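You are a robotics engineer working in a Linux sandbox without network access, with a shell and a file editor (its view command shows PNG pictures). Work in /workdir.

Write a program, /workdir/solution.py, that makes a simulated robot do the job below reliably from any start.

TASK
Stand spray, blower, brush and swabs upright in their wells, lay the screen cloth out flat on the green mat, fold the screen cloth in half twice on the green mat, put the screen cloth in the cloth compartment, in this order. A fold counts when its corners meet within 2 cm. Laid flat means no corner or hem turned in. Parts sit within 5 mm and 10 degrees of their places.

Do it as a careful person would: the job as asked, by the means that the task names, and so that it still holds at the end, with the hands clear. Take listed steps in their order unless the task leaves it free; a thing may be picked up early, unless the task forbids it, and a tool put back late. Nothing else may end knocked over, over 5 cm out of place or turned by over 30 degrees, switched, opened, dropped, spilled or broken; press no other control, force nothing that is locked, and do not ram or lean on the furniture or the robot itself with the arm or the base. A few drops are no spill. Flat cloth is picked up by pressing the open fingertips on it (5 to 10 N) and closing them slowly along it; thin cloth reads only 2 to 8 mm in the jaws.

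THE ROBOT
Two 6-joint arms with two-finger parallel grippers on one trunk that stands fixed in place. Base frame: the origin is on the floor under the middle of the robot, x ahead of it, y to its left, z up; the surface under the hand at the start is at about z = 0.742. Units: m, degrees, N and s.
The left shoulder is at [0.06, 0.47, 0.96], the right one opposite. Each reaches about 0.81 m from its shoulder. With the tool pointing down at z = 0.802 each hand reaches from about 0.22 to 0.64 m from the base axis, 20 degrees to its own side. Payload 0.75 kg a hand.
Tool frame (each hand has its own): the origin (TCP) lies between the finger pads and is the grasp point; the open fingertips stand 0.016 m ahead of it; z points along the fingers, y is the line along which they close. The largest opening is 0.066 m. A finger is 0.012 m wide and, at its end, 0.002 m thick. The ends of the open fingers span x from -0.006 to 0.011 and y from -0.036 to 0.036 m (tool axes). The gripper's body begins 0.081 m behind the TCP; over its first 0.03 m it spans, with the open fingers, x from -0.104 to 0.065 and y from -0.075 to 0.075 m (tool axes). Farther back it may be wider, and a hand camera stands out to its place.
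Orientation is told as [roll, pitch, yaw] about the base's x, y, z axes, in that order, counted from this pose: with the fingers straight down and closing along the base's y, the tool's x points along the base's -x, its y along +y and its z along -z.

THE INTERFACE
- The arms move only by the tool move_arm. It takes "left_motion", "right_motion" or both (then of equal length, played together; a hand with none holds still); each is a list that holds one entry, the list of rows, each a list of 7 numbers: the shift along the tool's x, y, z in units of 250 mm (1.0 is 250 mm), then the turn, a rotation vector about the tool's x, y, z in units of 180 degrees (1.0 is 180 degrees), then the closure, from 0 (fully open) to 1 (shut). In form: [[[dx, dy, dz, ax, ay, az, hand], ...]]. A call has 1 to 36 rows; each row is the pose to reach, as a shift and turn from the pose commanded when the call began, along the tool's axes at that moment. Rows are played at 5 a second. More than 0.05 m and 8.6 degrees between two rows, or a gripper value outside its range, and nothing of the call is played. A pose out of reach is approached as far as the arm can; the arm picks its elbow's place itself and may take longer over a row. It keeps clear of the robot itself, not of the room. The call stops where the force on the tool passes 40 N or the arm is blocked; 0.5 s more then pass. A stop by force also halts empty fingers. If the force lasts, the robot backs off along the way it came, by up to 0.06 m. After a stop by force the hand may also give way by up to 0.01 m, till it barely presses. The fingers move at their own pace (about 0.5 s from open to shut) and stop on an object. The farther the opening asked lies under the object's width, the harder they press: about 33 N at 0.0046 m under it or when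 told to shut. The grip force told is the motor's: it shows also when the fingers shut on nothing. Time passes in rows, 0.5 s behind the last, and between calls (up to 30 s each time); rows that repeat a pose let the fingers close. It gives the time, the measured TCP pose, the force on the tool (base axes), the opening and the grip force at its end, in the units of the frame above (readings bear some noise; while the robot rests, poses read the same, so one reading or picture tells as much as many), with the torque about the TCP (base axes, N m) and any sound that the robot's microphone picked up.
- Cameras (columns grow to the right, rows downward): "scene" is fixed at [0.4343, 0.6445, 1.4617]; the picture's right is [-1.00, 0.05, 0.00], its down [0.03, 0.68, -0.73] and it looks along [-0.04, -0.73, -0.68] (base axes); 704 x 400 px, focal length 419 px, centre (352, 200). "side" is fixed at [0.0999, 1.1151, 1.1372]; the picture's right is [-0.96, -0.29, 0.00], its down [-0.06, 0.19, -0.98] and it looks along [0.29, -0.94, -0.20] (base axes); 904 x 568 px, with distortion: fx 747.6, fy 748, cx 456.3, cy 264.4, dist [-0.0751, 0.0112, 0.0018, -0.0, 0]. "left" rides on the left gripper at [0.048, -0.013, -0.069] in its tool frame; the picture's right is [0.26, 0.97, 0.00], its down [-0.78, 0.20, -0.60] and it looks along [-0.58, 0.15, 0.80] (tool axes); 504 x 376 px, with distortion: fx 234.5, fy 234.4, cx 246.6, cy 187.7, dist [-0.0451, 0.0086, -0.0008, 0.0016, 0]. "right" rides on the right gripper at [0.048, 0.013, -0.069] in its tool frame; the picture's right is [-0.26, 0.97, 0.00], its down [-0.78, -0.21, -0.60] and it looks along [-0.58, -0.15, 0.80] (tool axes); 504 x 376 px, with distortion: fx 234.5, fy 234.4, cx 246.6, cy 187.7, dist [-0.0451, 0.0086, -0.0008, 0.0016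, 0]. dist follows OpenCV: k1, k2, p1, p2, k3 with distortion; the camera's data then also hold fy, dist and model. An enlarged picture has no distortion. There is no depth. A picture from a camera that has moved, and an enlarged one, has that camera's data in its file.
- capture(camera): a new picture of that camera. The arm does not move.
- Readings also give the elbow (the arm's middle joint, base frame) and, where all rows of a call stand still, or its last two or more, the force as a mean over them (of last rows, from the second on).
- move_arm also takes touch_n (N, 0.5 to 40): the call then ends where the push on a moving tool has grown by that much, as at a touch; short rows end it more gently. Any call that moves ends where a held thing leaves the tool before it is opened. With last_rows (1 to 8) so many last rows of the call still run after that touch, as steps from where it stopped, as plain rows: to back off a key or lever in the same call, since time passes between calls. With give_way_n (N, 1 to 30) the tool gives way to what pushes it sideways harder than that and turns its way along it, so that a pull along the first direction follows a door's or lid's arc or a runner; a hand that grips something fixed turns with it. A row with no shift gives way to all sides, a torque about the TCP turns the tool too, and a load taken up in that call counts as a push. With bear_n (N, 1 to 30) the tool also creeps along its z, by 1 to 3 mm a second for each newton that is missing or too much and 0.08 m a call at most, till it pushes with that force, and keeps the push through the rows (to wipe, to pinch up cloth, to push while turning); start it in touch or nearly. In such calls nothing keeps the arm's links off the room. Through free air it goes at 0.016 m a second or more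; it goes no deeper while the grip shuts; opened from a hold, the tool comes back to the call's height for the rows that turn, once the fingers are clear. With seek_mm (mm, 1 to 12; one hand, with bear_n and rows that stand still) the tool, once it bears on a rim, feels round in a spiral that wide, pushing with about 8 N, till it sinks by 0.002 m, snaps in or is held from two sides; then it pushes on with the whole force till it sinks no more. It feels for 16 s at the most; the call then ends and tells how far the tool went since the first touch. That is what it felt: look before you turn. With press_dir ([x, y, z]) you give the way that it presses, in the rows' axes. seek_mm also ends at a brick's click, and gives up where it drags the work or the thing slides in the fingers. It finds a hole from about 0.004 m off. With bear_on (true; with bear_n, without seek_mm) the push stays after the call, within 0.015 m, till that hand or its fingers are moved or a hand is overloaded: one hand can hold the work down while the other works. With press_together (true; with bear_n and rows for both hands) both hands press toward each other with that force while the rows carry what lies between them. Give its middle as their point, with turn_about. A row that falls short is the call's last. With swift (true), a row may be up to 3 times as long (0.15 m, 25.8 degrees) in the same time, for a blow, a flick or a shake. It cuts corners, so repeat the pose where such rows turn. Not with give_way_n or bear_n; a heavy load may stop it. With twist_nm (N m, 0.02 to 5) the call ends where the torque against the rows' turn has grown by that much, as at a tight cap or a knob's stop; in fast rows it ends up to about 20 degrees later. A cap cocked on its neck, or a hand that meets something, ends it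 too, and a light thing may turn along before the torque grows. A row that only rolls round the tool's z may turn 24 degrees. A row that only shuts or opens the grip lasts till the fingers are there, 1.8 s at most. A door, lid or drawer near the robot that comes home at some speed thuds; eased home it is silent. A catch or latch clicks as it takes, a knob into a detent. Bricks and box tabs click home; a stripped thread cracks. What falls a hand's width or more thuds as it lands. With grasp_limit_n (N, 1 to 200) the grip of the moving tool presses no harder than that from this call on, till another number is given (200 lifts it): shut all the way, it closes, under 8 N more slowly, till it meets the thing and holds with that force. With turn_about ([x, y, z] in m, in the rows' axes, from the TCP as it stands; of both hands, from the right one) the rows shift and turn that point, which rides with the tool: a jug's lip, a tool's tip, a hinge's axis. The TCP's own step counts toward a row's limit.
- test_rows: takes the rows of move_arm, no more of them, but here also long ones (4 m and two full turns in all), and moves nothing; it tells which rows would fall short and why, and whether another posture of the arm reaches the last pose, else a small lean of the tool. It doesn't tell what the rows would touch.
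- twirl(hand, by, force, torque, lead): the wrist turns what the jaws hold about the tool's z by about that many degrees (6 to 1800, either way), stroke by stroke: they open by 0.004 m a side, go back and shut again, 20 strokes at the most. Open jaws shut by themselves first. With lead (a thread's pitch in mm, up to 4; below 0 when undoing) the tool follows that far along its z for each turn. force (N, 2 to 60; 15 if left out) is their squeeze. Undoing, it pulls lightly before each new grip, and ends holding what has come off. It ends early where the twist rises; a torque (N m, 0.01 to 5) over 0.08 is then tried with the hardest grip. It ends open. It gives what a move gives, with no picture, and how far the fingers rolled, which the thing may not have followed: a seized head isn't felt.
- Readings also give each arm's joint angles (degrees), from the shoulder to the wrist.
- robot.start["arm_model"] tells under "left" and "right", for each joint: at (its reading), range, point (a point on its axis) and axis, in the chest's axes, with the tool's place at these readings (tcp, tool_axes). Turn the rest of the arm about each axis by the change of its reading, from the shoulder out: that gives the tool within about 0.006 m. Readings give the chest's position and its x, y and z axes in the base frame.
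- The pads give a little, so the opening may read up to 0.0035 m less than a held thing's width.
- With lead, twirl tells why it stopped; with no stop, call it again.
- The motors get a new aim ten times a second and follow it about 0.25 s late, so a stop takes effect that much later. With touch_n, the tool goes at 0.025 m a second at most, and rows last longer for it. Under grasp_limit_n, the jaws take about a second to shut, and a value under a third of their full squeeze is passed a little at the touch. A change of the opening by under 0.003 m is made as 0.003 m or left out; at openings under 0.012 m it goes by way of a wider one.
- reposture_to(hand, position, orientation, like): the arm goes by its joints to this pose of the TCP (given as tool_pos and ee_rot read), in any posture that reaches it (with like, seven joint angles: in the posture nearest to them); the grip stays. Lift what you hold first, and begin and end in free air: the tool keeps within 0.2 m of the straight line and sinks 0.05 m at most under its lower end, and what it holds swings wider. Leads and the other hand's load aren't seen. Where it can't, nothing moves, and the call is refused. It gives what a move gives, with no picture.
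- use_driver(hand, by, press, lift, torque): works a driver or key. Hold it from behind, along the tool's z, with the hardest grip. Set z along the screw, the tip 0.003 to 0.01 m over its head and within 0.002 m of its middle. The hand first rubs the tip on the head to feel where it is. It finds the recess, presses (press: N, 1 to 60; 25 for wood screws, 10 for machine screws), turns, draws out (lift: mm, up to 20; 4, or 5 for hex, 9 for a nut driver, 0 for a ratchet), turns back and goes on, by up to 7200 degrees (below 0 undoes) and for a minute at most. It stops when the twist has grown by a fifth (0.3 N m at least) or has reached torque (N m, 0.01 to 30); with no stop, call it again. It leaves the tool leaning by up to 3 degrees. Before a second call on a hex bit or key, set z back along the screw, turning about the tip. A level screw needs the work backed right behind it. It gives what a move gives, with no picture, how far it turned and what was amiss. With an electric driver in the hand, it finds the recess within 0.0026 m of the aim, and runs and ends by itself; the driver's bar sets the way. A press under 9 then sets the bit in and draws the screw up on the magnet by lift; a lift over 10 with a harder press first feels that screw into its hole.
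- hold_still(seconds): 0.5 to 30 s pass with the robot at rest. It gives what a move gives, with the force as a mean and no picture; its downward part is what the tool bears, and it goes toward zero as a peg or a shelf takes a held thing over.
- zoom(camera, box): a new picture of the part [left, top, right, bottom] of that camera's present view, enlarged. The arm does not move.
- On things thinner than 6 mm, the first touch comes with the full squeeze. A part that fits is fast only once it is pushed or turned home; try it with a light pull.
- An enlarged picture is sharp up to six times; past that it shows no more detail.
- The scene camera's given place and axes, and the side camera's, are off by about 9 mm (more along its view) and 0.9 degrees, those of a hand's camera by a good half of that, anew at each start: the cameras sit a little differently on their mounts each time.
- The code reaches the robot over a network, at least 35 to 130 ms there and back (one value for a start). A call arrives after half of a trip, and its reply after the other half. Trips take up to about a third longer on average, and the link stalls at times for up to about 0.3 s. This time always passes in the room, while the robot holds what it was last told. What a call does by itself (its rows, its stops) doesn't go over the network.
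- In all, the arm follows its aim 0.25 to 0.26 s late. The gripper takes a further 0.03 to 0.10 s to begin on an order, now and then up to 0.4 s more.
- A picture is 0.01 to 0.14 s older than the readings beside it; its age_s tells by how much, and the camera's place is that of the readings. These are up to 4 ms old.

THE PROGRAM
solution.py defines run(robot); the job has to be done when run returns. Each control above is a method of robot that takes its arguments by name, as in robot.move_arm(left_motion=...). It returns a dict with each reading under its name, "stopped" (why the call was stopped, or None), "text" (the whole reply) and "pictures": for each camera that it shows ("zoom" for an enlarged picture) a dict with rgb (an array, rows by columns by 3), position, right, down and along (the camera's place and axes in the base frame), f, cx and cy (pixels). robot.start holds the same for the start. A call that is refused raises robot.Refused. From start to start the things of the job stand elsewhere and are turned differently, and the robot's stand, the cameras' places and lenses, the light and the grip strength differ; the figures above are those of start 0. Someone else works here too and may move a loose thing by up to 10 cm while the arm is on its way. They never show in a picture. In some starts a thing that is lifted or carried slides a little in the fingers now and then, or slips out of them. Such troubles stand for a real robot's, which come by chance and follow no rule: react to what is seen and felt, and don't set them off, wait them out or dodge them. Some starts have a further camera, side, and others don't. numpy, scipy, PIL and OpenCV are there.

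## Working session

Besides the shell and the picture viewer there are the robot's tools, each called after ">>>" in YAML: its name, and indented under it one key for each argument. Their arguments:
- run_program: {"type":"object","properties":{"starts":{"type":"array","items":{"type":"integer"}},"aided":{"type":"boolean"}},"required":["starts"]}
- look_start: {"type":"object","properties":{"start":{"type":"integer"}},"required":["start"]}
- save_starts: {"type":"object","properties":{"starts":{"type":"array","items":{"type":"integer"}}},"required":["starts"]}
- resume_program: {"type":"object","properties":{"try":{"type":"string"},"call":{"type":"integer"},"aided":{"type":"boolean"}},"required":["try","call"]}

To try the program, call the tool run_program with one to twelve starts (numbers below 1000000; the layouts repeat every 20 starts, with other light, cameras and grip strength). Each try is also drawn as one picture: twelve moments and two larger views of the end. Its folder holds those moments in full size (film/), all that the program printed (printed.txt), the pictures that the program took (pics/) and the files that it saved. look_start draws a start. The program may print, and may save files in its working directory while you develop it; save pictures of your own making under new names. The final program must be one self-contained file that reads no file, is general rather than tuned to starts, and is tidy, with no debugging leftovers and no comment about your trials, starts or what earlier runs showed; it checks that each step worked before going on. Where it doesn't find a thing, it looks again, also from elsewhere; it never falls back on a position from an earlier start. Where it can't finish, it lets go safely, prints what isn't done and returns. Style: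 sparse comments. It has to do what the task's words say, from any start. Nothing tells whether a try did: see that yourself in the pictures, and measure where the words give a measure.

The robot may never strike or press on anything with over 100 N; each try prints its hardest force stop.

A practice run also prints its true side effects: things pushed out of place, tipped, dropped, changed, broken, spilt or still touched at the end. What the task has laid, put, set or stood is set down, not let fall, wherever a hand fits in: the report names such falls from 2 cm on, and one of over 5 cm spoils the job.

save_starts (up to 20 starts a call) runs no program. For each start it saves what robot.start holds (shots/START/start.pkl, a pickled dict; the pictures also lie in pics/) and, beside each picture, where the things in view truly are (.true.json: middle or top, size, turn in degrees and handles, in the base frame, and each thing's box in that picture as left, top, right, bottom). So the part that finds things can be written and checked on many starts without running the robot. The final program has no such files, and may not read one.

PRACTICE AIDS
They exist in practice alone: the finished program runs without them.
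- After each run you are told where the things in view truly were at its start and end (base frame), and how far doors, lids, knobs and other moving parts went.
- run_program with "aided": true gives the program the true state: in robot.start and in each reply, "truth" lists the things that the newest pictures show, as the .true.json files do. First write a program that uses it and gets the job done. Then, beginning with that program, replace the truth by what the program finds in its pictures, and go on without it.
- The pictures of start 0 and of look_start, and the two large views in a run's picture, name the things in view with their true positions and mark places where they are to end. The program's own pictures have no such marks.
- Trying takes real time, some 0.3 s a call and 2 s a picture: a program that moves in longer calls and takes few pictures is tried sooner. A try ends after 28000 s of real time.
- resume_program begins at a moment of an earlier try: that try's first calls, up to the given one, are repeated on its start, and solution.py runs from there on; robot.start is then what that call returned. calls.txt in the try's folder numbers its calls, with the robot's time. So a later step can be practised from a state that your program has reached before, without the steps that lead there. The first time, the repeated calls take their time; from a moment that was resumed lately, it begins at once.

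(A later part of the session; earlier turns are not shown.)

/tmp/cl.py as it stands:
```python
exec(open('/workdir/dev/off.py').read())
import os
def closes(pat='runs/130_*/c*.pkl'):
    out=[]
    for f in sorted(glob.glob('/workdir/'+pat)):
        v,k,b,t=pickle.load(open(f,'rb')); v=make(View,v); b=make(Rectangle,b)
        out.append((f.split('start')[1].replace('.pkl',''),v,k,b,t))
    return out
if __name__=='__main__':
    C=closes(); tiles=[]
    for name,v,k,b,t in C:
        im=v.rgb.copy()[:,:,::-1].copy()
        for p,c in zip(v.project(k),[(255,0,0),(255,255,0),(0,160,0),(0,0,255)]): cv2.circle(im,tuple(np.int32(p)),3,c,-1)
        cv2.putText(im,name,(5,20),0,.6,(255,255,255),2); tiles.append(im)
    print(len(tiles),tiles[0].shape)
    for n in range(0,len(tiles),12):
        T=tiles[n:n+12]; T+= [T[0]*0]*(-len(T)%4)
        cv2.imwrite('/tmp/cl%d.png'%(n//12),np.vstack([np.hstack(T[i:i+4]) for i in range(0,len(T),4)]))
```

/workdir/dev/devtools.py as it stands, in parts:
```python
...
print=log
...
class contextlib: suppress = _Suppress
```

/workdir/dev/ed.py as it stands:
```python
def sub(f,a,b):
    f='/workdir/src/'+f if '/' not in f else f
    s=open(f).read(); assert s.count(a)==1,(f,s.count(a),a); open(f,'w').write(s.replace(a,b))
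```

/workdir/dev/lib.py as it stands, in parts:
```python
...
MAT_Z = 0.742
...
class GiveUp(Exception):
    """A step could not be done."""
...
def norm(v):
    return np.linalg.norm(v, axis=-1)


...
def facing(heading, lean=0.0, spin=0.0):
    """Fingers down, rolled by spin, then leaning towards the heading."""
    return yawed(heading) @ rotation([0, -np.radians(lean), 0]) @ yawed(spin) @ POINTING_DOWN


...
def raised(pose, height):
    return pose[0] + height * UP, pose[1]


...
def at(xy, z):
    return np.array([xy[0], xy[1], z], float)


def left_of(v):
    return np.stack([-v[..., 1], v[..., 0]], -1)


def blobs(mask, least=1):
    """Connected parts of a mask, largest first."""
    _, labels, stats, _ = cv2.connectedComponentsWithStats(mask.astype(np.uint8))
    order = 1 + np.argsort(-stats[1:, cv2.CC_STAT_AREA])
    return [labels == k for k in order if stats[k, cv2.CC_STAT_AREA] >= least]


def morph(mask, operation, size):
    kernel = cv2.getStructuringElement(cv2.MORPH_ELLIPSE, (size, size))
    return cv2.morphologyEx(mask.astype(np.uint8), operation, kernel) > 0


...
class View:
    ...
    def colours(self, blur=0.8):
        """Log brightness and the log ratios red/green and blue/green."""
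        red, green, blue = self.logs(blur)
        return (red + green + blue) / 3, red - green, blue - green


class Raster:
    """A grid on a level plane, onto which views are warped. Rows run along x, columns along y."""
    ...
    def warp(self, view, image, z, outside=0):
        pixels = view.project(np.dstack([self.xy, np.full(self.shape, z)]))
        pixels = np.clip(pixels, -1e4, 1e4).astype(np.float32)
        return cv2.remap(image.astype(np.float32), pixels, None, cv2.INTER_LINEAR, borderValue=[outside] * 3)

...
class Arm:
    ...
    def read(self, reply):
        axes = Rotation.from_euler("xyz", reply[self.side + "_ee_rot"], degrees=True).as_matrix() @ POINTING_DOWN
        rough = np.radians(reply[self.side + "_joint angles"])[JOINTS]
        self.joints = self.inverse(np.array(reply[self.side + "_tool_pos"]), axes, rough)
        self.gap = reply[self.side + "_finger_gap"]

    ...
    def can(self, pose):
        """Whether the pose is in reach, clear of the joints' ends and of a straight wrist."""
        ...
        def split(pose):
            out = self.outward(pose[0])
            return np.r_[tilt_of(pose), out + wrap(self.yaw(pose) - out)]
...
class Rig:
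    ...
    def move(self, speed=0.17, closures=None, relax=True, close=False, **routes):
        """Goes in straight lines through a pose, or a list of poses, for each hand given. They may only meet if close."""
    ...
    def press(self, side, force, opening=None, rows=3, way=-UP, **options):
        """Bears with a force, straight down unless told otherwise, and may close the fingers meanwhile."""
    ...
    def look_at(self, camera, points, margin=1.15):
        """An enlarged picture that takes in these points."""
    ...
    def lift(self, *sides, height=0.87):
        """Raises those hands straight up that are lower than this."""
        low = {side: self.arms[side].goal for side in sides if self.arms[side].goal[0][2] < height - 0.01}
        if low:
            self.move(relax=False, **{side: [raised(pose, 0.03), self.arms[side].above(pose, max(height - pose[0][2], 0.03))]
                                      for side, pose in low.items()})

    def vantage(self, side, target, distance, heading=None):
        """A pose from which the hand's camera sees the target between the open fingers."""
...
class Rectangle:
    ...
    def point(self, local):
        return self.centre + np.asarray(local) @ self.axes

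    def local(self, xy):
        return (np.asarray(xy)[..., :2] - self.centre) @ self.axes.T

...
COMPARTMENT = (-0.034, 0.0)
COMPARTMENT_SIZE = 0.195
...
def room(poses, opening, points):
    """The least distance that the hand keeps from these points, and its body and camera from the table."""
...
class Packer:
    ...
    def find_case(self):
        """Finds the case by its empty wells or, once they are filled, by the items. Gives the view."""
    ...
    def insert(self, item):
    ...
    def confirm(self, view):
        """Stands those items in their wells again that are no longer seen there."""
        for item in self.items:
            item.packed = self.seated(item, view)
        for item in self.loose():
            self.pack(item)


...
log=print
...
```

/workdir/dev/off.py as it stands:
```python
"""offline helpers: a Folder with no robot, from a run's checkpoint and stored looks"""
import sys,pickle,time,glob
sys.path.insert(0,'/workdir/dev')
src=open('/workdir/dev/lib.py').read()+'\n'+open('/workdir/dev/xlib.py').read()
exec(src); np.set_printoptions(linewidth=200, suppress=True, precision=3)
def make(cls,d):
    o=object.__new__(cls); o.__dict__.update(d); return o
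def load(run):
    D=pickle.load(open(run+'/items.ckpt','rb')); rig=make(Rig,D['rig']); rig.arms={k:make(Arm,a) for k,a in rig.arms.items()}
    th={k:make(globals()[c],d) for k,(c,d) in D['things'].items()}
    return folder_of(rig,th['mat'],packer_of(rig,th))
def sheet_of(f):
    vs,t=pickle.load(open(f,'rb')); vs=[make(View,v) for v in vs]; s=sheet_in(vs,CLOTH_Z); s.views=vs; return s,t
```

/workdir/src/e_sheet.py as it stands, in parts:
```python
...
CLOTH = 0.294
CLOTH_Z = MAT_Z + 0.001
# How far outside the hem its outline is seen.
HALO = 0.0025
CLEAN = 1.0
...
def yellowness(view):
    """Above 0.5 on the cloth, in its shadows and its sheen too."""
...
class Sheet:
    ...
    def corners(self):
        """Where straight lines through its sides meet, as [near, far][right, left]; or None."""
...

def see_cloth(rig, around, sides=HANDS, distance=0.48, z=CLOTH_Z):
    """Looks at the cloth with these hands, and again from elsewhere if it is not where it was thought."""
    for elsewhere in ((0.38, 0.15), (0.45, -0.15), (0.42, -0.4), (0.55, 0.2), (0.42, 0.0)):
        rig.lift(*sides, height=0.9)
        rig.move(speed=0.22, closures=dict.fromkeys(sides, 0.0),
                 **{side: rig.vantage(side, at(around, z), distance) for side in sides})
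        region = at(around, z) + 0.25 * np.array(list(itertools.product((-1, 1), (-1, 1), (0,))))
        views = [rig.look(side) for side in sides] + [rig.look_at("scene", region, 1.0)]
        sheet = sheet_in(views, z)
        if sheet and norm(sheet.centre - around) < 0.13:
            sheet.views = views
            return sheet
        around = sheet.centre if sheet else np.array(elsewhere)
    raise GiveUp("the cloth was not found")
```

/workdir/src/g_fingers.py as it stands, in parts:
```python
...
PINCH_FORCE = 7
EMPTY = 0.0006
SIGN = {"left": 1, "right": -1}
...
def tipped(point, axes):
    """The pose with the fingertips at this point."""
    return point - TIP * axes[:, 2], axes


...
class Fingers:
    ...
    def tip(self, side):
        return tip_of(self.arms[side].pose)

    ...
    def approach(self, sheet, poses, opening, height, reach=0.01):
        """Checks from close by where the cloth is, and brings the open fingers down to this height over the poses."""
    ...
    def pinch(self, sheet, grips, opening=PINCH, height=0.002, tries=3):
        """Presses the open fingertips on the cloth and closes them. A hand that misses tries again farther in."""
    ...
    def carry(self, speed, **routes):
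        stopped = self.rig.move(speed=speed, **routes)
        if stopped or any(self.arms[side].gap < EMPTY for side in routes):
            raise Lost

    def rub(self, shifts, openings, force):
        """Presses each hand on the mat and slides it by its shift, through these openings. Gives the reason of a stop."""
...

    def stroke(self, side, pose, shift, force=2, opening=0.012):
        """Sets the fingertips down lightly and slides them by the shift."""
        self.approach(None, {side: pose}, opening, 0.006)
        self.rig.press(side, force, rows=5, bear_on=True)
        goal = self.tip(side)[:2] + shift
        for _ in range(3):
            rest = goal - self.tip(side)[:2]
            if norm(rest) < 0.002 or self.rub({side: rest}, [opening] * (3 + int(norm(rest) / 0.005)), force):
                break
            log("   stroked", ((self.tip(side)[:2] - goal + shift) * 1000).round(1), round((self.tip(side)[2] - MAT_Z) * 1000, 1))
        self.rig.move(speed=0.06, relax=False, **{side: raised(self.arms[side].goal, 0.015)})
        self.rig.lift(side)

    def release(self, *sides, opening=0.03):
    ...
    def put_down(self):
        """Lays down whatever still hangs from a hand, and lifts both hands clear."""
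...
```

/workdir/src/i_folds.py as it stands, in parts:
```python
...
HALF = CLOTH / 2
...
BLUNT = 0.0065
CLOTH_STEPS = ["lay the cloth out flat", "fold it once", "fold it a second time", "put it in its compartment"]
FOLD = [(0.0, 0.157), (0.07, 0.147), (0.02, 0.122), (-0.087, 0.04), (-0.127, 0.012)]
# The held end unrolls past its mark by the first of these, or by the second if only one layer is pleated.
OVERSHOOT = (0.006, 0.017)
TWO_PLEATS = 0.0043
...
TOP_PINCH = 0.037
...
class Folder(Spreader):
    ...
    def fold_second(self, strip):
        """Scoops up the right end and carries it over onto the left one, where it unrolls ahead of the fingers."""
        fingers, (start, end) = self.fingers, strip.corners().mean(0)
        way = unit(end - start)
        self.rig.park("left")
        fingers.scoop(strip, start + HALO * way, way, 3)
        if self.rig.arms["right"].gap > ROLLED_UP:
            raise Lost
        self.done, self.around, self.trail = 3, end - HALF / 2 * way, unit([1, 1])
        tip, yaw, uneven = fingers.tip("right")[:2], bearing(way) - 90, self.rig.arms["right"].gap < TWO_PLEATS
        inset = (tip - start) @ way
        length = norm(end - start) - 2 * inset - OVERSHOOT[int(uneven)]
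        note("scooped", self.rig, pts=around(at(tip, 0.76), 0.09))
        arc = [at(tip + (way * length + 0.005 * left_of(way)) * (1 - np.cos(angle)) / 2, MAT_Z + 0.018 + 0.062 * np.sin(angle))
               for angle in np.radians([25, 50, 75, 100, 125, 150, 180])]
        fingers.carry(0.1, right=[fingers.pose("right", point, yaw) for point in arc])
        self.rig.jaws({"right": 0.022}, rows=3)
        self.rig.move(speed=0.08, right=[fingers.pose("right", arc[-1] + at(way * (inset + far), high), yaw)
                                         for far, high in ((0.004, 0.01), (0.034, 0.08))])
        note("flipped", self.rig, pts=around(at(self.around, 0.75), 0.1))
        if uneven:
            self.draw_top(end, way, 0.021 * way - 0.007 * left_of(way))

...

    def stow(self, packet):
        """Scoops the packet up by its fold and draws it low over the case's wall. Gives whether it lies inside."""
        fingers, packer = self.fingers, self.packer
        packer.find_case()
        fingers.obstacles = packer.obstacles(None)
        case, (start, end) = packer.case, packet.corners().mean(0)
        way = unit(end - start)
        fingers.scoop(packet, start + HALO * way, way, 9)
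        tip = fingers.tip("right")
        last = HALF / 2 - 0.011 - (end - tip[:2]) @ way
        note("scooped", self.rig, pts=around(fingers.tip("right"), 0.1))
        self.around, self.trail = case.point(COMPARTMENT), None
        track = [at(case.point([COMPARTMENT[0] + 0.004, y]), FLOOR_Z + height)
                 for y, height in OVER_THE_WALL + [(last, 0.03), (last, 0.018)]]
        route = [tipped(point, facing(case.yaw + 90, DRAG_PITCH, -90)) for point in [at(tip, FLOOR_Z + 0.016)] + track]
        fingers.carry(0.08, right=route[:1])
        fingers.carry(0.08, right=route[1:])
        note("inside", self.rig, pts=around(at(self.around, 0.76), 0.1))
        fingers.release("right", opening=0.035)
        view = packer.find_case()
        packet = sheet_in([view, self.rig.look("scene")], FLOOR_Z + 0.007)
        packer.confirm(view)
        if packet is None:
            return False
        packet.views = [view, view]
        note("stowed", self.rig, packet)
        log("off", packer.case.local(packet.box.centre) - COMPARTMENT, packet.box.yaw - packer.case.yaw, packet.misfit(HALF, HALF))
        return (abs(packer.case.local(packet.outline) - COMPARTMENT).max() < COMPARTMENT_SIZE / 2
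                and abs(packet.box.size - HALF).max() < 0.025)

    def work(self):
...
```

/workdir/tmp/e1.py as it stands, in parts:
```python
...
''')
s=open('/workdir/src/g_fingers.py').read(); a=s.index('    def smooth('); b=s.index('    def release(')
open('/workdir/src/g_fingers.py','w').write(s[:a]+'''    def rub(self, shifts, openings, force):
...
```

```bash
cd /workdir && grep -n "SHORT\|LAG" runs/128_start120/solution.py | head; sed -n 2468,2490p runs/128_start120/solution.py; sed -n 1,60p src/h_spread.py; grep -n "def find_case" -A32 src/f_wells.py; grep -n "def confirm" -A16 src/f_wells.py; grep -n "def room" -A16 src/*.py | cut -d- -f3-; grep -n "def obstacles" -A14 src/f_wells.py
```

```text
2132:LAG = 0.017
2179:        length = norm(end - start) - 2 * inset - uneven * LAG
2476:    inset = (tip - start) @ way; length = norm(end - start) - 2 * inset - SHORT
        r = rig.send({'right': plan}, bear_n=force, bear_on=s < stages - 1, **lim, press_dir=(-UP @ base[1]).tolist())
        a.aim = (at(a.aim[0], a.forward(a.joints)[0][2]), a.aim[1]); a.goal, a.wanted, a.aim_known = a.pose, a.joints, False
        state(rig, 'stage', edge, way)
        if pics: eye(rig, 'e%d' % (s + 1))
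    if r: rig.press('right', force, to, rows=2)
    F.carry(0.06, right=[raised(a.goal, 0.004), raised(a.goal, 0.014)]); state(rig, 'up', edge, way); eye(rig, 'e9')
def flip_over(D, start, end, way):
    F, arm = D.fingers, D.rig.arms['right']; tip, yaw = F.tip('right')[:2], bearing(way) - 90
    inset = (tip - start) @ way; length = norm(end - start) - 2 * inset - SHORT
    arc = [at(tip + way * length * (1 - np.cos(angle)) / 2, MAT_Z + 0.018 + 0.062 * np.sin(angle)) for angle in np.radians([25, 50, 75, 100, 125, 150, 180])]
    F.carry(0.1, right=[F.pose("right", point, yaw) for point in arc]); note("over", D.rig, pts=around(arc[-1], 0.1))
    D.rig.jaws({"right": 0.022}, rows=3)
    D.rig.move(speed=0.08, right=[F.pose("right", arc[-1] + at(way * (inset + far), high), yaw) for far, high in LEAVE])
    note("done", D.rig, pts=around(at(end - .07 * way, .75), 0.1))
def rolling(D, strip, edge, way, op, step, least, force=7, out=.006, follow=.5, stages=1, limit=None, rows=8, tilt_of_gap=None):
    F, rig = D.fingers, D.rig; a = rig.arms['right']; gaps = np.linspace(op, 0, rows + 1)
    tilts = np.degrees(np.arcsin(step / np.maximum(gaps, least))) if tilt_of_gap is None else tilt_of_gap(gaps)
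    F.approach(strip, {'right': end_pose(D, edge, way, op, out, tilts[0])}, op, .002)
    rig.press('right', force, bear_on=True); state(rig, 'press', edge, way); n = rows // stages; lim = dict(grasp_limit_n=limit) if limit else {}
    for s in range(stages):
        plan = []; base = a.aim
        for k in range(1, n + 1):
            p = pitched(base, way, tilts[s * n + k] - tilts[s * n])
# ---------------------------------------------------------------- spreading the cloth

# The fingertips' x from the mat's middle and their height as the cloth hangs and as it is laid.
# It touches down on a shallow slope, so that its lower end trails and is not folded under.
AWAY = [(-0.1, 0.3), (-0.2, 0.262), (-0.06, 0.185), (0.085, 0.05), (0.115, 0.012)]
HOME = [(0.07, 0.285), (0.16, 0.25), (0.075, 0.203), (-0.06, 0.07)]
HOME_END = -0.1
SKIM = 0.004


def spans_hem(*holds):
    """Whether two holds are corners that lie a whole hem apart."""
    return all(isinstance(hold, Vertex) for hold in holds) and -0.02 < norm(holds[0].point - holds[1].point) - CLOTH < 0.016


class Lay:
    """The way of both hands as they hang the cloth up between them and lay it on the mat."""

    def __init__(self, mat, steps, y=0.022):
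        self.frame, self.steps = Rectangle(mat.point([0, y]), mat.yaw, mat.size), steps
        self.way = unit(self.frame.axes[0] * (steps[-1][0] - steps[1][0]))

    def points(self, side, span):
        return [at(self.frame.point([x, SIGN[side] * span / 2]), MAT_Z + height) for x, height in self.steps]

    def poses(self, arm, yaw, span):
        """The poses of one hand, with the yaw nearest to this one that it can have in them all."""
        for change in sorted(range(-180, 180, 15), key=abs):
            poses = [arm.reach(point, yaw + change, ahead=TIP) for point in self.points(arm.side, span)]
            if all(poses):
                return poses
        raise Lost


class Spreader:
    """Works the cloth out of its heap until it lies flat on the mat."""

    def __init__(self, fingers, mat):
        self.fingers, self.rig, self.mat = fingers, fingers.rig, mat
        self.around, self.trail, self.just_set, self.lays = mat.point([-0.1, 0.22]), None, False, 0
        self.smoothed = False
        self.away, self.home = Lay(mat, AWAY, -mat.centre[1]), Lay(mat, HOME)

    def look(self):
        sheet = see_cloth(self.rig, self.around, [side for side in HANDS if side not in self.fingers.holding()])
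        self.around = sheet.centre
        note("look", self.rig, sheet)
        return sheet

    def hanging(self, side):
        """How far the cloth hangs down from this hand, as the other hand sees it from low down."""
        rig, tip, watcher = self.rig, self.fingers.tip(side), self.rig.arms[other_than(side)]
        out = watcher.outward(tip)
        rig.move(speed=0.22, **{watcher.side: (at(watcher.shoulder[:2] + 0.32 * towards(out), 0.86), facing(out, 28))})
        view, (aside, drop) = rig.look(watcher.side), np.mgrid[-0.08:0.08:0.003, 0.1:0.38:0.003]
        points = tip + aside[..., None] * at(towards(out + 90), 0) - drop[..., None] * UP
        parts = blobs(sample(yellowness(view), view.project(points), 0) > 0.5, 30)
        length = drop[parts[0]].max() + 0.005 if parts else 0.2
        log("hanging", round(length, 3), "true", round(tip[2] - true_corners(rig)[:, 2].min(), 3))
        return np.clip(length, 0.2, 0.365)
84:    def find_case(self):
85-        """Finds the case by its empty wells or, once they are filled, by the items. Gives the view."""
86-        loose, packed = self.loose(), [item for item in self.items if item.packed]
87-        for aside in ((0, 0), (0.08, 0.06), (-0.02, -0.1)):
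88-            if len(loose) > 1:
89-                spot = self.mat.point([0.0, -0.335]) if self.case is None else self.case.point([0.04, 0])
90-                view = self.go_look("right", spot + aside, 0.3)
91-                case, rating = Case.rough(view, loose, packed).fit(view, loose, (0.005, 0.005, 0.002, 1.5), packed, outline=True)
92-            else:
93-                view = self.go_look("right", self.case.point([-0.025, 0.015]) + aside, 0.35)
94-                case, rating = Case.rough(view, loose, packed).fit_items(view, packed)
95-            log("case", case.centre, case.yaw, case.z, rating)
96-            if rating > LIKELY:
97-                self.set_case(case)
98-                return view
99-        raise GiveUp("the kit case was not found")
100-
101-    def set_case(self, case):
102-        self.case = case
103-        for item in self.items:
104-            if item.packed:
105-                item.foot = case.well(item) - WELL_DEPTH * UP
106-
107-    def knows_others(self, item):
108-        return all(other.sure for other in self.loose() if other is not item)
109-
110-    def survey(self, item):
111-        """Finds this item, and on the way the other loose ones and the heap of cloth."""
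112-        spots = LOOKOUTS if item.foot is None else [item.foot[:2]] + LOOKOUTS
113-        views, best = [], (0.0,)
114-        for spot in spots:
115-            views.append(self.go_look("left" if spot[1] > 0 else "right", spot, 0.42))
116-            pair = [views[-1], self.rig.look("scene")]
395:    def confirm(self, view):
396-        """Stands those items in their wells again that are no longer seen there."""
397-        for item in self.items:
398-            item.packed = self.seated(item, view)
399-        for item in self.loose():
400-            self.pack(item)
src/f_wells.py:22:def room(poses, opening, points):
    """The least distance that the hand keeps from these points, and its body and camera from the table."""
    low, high = hand_boxes(opening)
    least = 0.05
    for position, axes in poses:
        local = ((points[norm(points - position) < 0.24] - position) @ axes)[:, None]
        lowest = position[2] + np.minimum(low[:2] * axes[2], high[:2] * axes[2]).sum(1).min()
        least = min(least, lowest - MAT_Z, np.maximum(low - local, local - high).max(2).min(initial=1))
    return least


def backed(pose, distance):
    return pose[0] - distance * pose[1][:, 2], pose[1]


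def way_in(pose):
    """From travelling height to a pose, the last stretch along the fingers."""
71:    def obstacles(self, item):
72-        corners = self.case.corners(CASE_Z)
73-        return np.concatenate([self.heap, self.fixed, *np.linspace(corners, np.roll(corners, 1, 0), 20)] + [
74-            other.surface(other.foot, other.axis, 0.01) for other in self.items if other is not item and other.foot is not None])
75-
76-    def go_look(self, side, spot, distance):
77-        rig, other = self.rig, other_than(side)
78-        spot = spot[0], max(spot[1], self.mat.centre[1] + TABLE_END + 0.12)
79-        rig.lift(*HANDS, height=TRAVEL_Z)
80-        rig.move(speed=0.22, closures={side: 0.0} if self.held is None else None,
81-                 **{side: rig.vantage(side, at(spot, TABLE_Z), distance), other: rig.parked(other)})
82-        return rig.look(side)
83-
84-    def find_case(self):
85-        """Finds the case by its empty wells or, once they are filled, by the items. Gives the view."""
```

```bash
cd /workdir; sed -n 2172,2184p runs/128_start120/solution.py | cut -c1-200; grep -l "_flipped" runs/*/log.txt 2>/dev/null | while read f; do awk -v f=$f '/^scooped 0/{g=$2} /_flipped/{ if (g>0.0058) {s=$0; sub(/.*(PACKET|STRIP)/,"",s); print f, g, substr(s,1,100)} }' $f; done | tail -30; cat dev/build.py; cat dev/mock.py; cat /tmp/m2.py
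```

```text
        self.rig.park("left")
        fingers.scoop(strip, start + HALO * way, way, 3)
        if self.rig.arms["right"].gap > ROLLED_UP:
            raise Lost
        self.done, self.around, self.trail = 3, end - HALF / 2 * way, unit([1, 1])
        tip, yaw, uneven = fingers.tip("right")[:2], bearing(way) - 90, self.rig.arms["right"].gap < TWO_PLEATS
        inset = (tip - start) @ way
        length = norm(end - start) - 2 * inset - uneven * LAG
        note("scooped", self.rig, pts=around(at(tip, 0.76), 0.09))
        arc = [at(tip + (way * length + 0.005 * left_of(way)) * (1 - np.cos(angle)) / 2, MAT_Z + 0.018 + 0.062 * np.sin(angle))
               for angle in np.radians([25, 50, 75, 100, 125, 150, 180])]
        fingers.carry(0.1, right=[fingers.pose("right", point, yaw) for point in arc])
        self.rig.jaws({"right": 0.022}, rows=3)
runs/120_start110/log.txt 0.0061  max 19 [[-1, 3, 11], [-6, -7, 1], [-1, -4, 2], [6, 7, 6]] top 22 [0.066, 0.0221] 
runs/120_start117/log.txt 0.0077 n47_flipped c 347 t 673.3 w 1415 [[0.467, 0.041, 0.747], [0.458, 0.043, 0.762], [0.514, -0.114, 0.74
runs/121_start92/log.txt 0.0092 n03_flipped c 414 t 714.7 w 70 [[0.46, 0.045, 0.743], [0.491, -0.135, 0.747], [0.444, 0.056, 0.743],
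runs/128_start130/log.txt 0.0065  max 17 [[-5, 4, 15], [1, -8, 4], [3, -6, 6], [0, 8, 7]] top 21 [0.066, 0.022] 
runs/130_start149/log.txt 0.0072  max 20 [[-5, 2, 18], [0, 6, 6], [4, -2, 3], [2, -6, 1]] top 21 [0.0659, 0.022] 
"""build.py: final; build.py dev: the same with logging; build.py lib; build.py dev/xN.py"""
import sys,glob,re,ast
parts=sorted(glob.glob('/workdir/src/[a-y]_*.py'))
mode=sys.argv[1] if len(sys.argv)>1 else 'final'
lib='\n\n'.join(open(p).read() for p in parts)
open('/workdir/dev/lib.py','w').write(lib+'\nlog=print\ndef note(*a,**k): pass\n')
run=open('/workdir/src/z_run.py').read()
pre=open('/workdir/dev/devtools.py').read()+'\n\n'+open('/workdir/dev/xlib.py').read()+'\n\n'
if mode=='final':
    out='\n'.join(l for l in (lib+'\n\n'+run).split('\n') if not re.match(r'\s*(log\(|note\(|\w+\.views = )',l)); ast.parse(out)
elif mode=='dev':
    run=run.replace('Rig(robot)','Rig(Spy(robot))').replace('        packer = Packer(','        checkpoint("cal", rig, mat=mat)\n        packer = Packer(')
    run=run.replace('        folder = Folder(','        checkpoint("items", rig, mat=mat, case=packer.case)\n        folder = Folder(')
    out=lib+'\n\n'+pre+open('/workdir/dev/vary.py').read()+'\n\n'+run
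elif mode!='lib': out=lib+'\n\n'+pre+run.split('def run(')[0]+open(mode).read()
if mode!='lib': open('/workdir/solution.py','w').write(out)
exec(open('/workdir/dev/off.py').read())
import traceback
class Mock:
    class Refused(Exception): pass
    def __init__(s,rig,start): s.rig=rig; s.start=start; s.state={k:[*a.aim,a.closure,a.joints.copy()] for k,a in rig.arms.items()}; s.n=0; s.t=0
    def reply(s):
        r=dict(stopped=None)
        for k,(p,R,c,q) in s.state.items():
            a=s.rig.arms[k]; q=a.inverse(p,R,q); s.state[k][3]=q
            load=a.torques(q); q2=q+DROOP[0]+DROOP[1]*load; p2,R2=a.forward(q2)[:2]
            if norm(a.forward(q)[0]-p)>.004: print('   OUT OF REACH',k,p,[f.name for f in traceback.extract_stack()][-7:-3])
            j=np.zeros(7); j[JOINTS]=np.degrees(q2)
            r.update({k+'_tool_pos':p2,k+'_ee_rot':Rotation.from_matrix(R2@POINTING_DOWN).as_euler('xyz',degrees=True),k+'_joint angles':j,k+'_finger_gap':max(.003,JAW*(1-c)),k+'_finger_force':0})
        return r
    def move_arm(s,**k):
        s.n+=1
        for side in HANDS:
            if side+'_motion' in k:
                rows=k[side+'_motion'][0]; p,R,c,q=s.state[side]; a=s.rig.arms[side]
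                for row in rows:
                    p1=p+R@np.array(row[:3])*.25; R1=R@rotation(np.array(row[3:6])*np.pi); q=a.inverse(p1,R1,q)
                    if (q<a.limits[:,0]-.01).any() or (q>a.limits[:,1]+.01).any(): print('   LIMIT',side,np.degrees(q).round(),[f.name for f in traceback.extract_stack()][-7:-3]); break
                s.state[side]=[p1,R1,row[6],q]
        s.t+=len(rows)/5+.6
        return s.reply()
    def reposture_to(s,hand,position,orientation,like):
        s.state[hand]=[np.array(position),Rotation.from_euler('xyz',orientation,degrees=True).as_matrix()@POINTING_DOWN,s.state[hand][2],np.radians(like)[JOINTS]]; return s.reply()
def mocked(run):
    D=load(run); st=pickle.load(open(run+'/items.ckpt','rb'))['start']; D.rig.robot=Mock(D.rig,st); return D
Sheet.shift_in=lambda *a:np.zeros(2)
def true_corners(rig): return np.zeros((4,3))
exec(open('/workdir/dev/mock.py').read().replace("(q<a.limits[:,0]-.01).any() or (q>a.limits[:,1]+.01).any()","False"))
run='runs/128_start131'; D=mocked(run); rig=D.rig
seq=iter(['n48','n49','n50','n52','n55'])
def look(self):
    n=next(seq)
    s,t=sheet_of(run+'/%s_look.pkl'%n); rig.lift(*HANDS,height=.9); Rig.look=lambda r,c,box=None:s.views[-1]
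    Packer.find_case=lambda p:s.views[0]
    rig.move(speed=.22,closures=dict.fromkeys(HANDS,0.0),**{side:rig.vantage(side,at(s.centre,CLOTH_Z),.48) for side in HANDS}); print(n,rig.robot.t,self.done); return s
Folder.look=look; Packer.confirm=lambda s,v:None
D.just_set=True
try: D.work()
except StopIteration: print('end',D.done)
```

```bash
cd /workdir && cp -r src bak/src_0422 && python3 - <<'E'
import sys; sys.path.insert(0,'dev')
from ed import sub
sub('src/e_sheet.py','''def see_cloth(''','''def top_gap(view, corner):
    """A packet's open corner, and how far short of it the top layer ends. Hems show as pale lines; creases do not."""
    grid = Raster(corner - (0.075, 0.07), corner + (0.025, 0.04), 0.0005)
    parts = blobs(morph(grid.warp(view, yellowness(view), PACKET_Z) > 0.5, cv2.MORPH_CLOSE, 9), 4000)
    if not parts:
        raise Lost
    cloth, inner = grid.xy[parts[0]], cv2.distanceTransform(np.uint8(parts[0]), cv2.DIST_L2, 3) > 5
    corner = cloth[norm(cloth - cloth[cloth.sum(1).argmax()]) < 0.02].max(0)
    light, _, pale = (-gaussian_filter(grid.warp(view, image, PACKET_Z), (1.5, 1.0), order=(0, 2)) for image in view.colours(0.7))
    grain, gaps = np.median(abs(light[inner])), [0.0]
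    ridges = inner & (light > 4.5 * grain)
    for line in blobs(cv2.dilate(np.uint8(ridges), np.ones((7, 3), np.uint8)), 80):
        line &= ridges
        back, short = (corner - grid.xy[line]).T
        if (np.ptp(back) > 0.008 and back.min() < 0.036 and light[line].max() > 9 * grain
                and pale[line].sum() > 0.1 * light[line].sum()):
            gaps.append(short[back < back.min() + 0.002].mean())
    return corner, max(gaps)


def see_cloth(''')
sub('src/e_sheet.py','''CLOTH_Z = MAT_Z + 0.001
''','''CLOTH_Z = MAT_Z + 0.001
PACKET_Z = MAT_Z + 0.007
''')
f='src/i_folds.py'
sub(f,'''"put it in its compartment"]''','''"put it in its compartment",
               "even out its layers there"]''')
sub(f,'OVERSHOOT = (0.006, 0.017)','OVERSHOOT = (0.011, 0.016)')
sub(f,'0.005 * left_of(way)','0.002 * left_of(way)')
s=open(f).read()
a=s.index('        if uneven:\n'); b=s.index('    def stow(')
s=s[:a]+'''        if not self.even_out(strip.box, self.draw_top, (0.008 if uneven else 0.013, 0.016, 0.022)):
            self.done = 0

    def even_out(self, box, mend, limits):
        """Looks closely at the open corner, and mends it while the top layer falls short by more than the next limit."""
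        rig, corner = self.rig, box.point(box.size / 2)
        for limit in limits:
            patch = Rectangle(corner - 0.028 * box.axes.sum(0), box.yaw, (0.1, 0.1))
            rig.lift("right", height=0.89)
            rig.move(speed=0.22, closures={"right": 0.0}, right=rig.vantage("right", at(patch.centre, PACKET_Z), 0.27, box.yaw))
            with contextlib.suppress(Lost):
                corner, gap = top_gap(rig.look_at("right", patch.corners(PACKET_Z), 1.0), corner)
                log("gap", corner, gap)
                if gap < limit:
                    return True
                if limit < limits[-1]:
                    mend(Rectangle(corner, box.yaw, box.size), gap)
            self.fingers.put_down()
        return False

    def draw_top(self, corner, gap):
        """Pinches up the top layer alone, moves it, and rubs the pleat open again. On the mat a stroke would move all."""
        fingers, way = self.fingers, corner.axes[1]
        grips = fingers.grips("right", [(0, corner.point([-0.051, -0.044 - max(gap, 0.017)]), way)], (), (0,))
        if grips:
            fingers.pinch(None, {"right": grips[0]}, TOP_PINCH, 0.008)
            moved = fingers.tip("right") + at(min(gap + 0.004, 0.032) * (way - 0.25 * left_of(way)), 0)
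            fingers.carry(0.05, right=[fingers.pose("right", point, corner.yaw) for point in (moved, at(moved, MAT_Z + 0.008))])
            fingers.rub({"right": 0 * way}, np.linspace(0, TOP_PINCH + 0.004, 8)[1:], 4)

    def stroke_top(self, corner, gap):
        """Strokes the top layer towards the open end, while the case's lining holds the bottom one."""
        spot, shift = at(corner.point([-0.033, -0.031 - gap]), PACKET_Z), min(gap, 0.028) * corner.axes[1]
        for lean in (12, 9, 6, 3, 0):
            pose = tipped(spot, facing(self.packer.case.yaw, lean, 90))
            if self.rig.arms["right"].can(pose) and room([pose, (pose[0] + at(shift, 0), pose[1])], STROKE, self.fingers.obstacles) > 0.008:
                return self.fingers.stroke("right", pose, shift)

'''+s[b:]
open(f,'w').write(s)
sub(f,'''        return (abs(packer.case.local(packet.outline) - COMPARTMENT).max() < COMPARTMENT_SIZE / 2
                and abs(packet.box.size - HALF).max() < 0.025)
''','''        if (abs(packer.case.local(packet.outline) - COMPARTMENT).max() > COMPARTMENT_SIZE / 2
                or abs(packet.box.size - HALF).max() > 0.025):
            return False
        self.done = 4
        even = self.even_out(packet.box, self.stroke_top, (0.009, 0.015, 0.021))
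        packer.confirm(packer.find_case())
        if not even:
            raise GiveUp("the cloth's corners stayed apart")
        return True
''')
f='src/g_fingers.py'
sub(f,'EMPTY = 0.0006','STROKE = 0.012\nSTROKE_FORCE = 3\nEMPTY = 0.0006')
sub(f,'def stroke(self, side, pose, shift, force=2, opening=0.012):','def stroke(self, side, pose, shift):')
sub(f,'''        self.approach(None, {side: pose}, opening, 0.006)
        self.rig.press(side, force, rows=5, bear_on=True)''','''        self.approach(None, {side: pose}, STROKE, 0.005)
        self.rig.press(side, STROKE_FORCE, rows=5, bear_on=True)''')
sub(f,'''[opening] * (3 + int(norm(rest) / 0.005)), force):''','''[STROKE] * (3 + int(norm(rest) / 0.005)), STROKE_FORCE):''')
sub(f,'''raised(self.arms[side].goal, 0.015)})
        self.rig.lift(side)
''','''raised(self.arms[side].goal, 0.015)})
''')
E
python3 dev/build.py lib; cat > /tmp/det3.py <<'E'
exec(open('/tmp/cl.py').read().split("if __name__")[0])
E_=[]
for name,v,k,b,t in closes():
    t0=time.time(); c,g=top_gap(v,b.point(b.size/2)); tr=k[:,1].max()-k[3,1]
    print(name,'gap %.0f true %.0f'%(g*1000,tr*1000),'corner off',((c-k[:,:2].max(0))*1000).round(),'%.2fs'%(time.time()-t0)); E_.append(g-tr)
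print(np.mean(E_),np.std(E_))
E
python3 /tmp/det3.py; grep -n "FLOOR_Z\b.*=\|^COMPARTMENT\|^CASE_Z" src/*.py | head
```

```text
144/c01_mat gap 4 true 2 corner off [-2.  6.] 0.07s
144/c02_mat gap 9 true 7 corner off [-2.  6.] 0.03s
144/c03_case gap 14 true 14 corner off [4. 3.] 0.02s
144/c04_case gap 14 true 13 corner off [3. 3.] 0.03s
144/c05_case gap 12 true 12 corner off [2. 3.] 0.05s
147/c01_mat gap 34 true 39 corner off [2. 4.] 0.08s
147/c02_mat gap 28 true 34 corner off [2. 3.] 0.09s
147/c03_mat gap 6 true 30 corner off [ -0. -14.] 0.09s
149/c01_mat gap 4 true 4 corner off [-4. -1.] 0.09s
149/c02_mat gap 3 true 2 corner off [-5. -1.] 0.09s
149/c03_mat gap 4 true 2 corner off [-5.  1.] 0.08s
149/c04_case gap 6 true 6 corner off [-6. -2.] 0.05s
149/c05_case gap 5 true 5 corner off [-6. -2.] 0.03s
151/c01_mat gap 28 true 28 corner off [-1. -1.] 0.02s
151/c02_mat gap 25 true 25 corner off [-0. -1.] 0.02s
151/c03_mat gap 24 true 23 corner off [-8. -0.] 0.10s
151/c04_case gap 30 true 30 corner off [ 0. -1.] 0.15s
151/c05_case gap 13 true 24 corner off [ 0. -0.] 0.15s
151/c06_case gap 15 true 24 corner off [4. 1.] 0.14s
152/c01_mat gap 24 true 22 corner off [-4.  4.] 0.04s
152/c02_mat gap 15 true 14 corner off [-3.  5.] 0.02s
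152/c03_mat gap 8 true 7 corner off [-3.  6.] 0.02s
152/c04_case gap 12 true 13 corner off [1. 4.] 0.02s
152/c05_case gap 11 true 12 corner off [2. 5.] 0.04s
153/c01_mat gap 16 true 15 corner off [2. 2.] 0.04s
153/c02_mat gap 11 true 10 corner off [3. 1.] 0.03s
153/c03_mat gap 9 true 9 corner off [2. 1.] 0.03s
153/c04_case gap 18 true 16 corner off [4. 1.] 0.03s
153/c05_case gap 7 true 6 corner off [4. 0.] 0.03s
154/c01_mat gap 14 true 14 corner off [-6. -1.] 0.04s
154/c02_mat gap 12 true 11 corner off [-6. -0.] 0.03s
154/c03_mat gap 10 true 10 corner off [-10.   0.] 0.04s
154/c04_case gap 27 true 28 corner off [-7. -3.] 0.03s
154/c05_case gap 10 true 12 corner off [-4. -2.] 0.03s
154/c06_case gap 7 true 9 corner off [-5. -2.] 0.03s
155/c01_mat gap 3 true 1 corner off [-1. -1.] 0.03s
155/c02_case gap 3 true 3 corner off [-1. -3.] 0.04s
155/c03_case gap 3 true 1 corner off [-1. -3.] 0.03s
-0.0010113347544268621 0.004737309457157114
src/d_items.py:3:CASE_Z = 0.768
src/d_items.py:4:FLOOR_Z = 0.744
src/d_items.py:6:COMPARTMENT = (-0.034, 0.0)
src/d_items.py:7:COMPARTMENT_SIZE = 0.195
```

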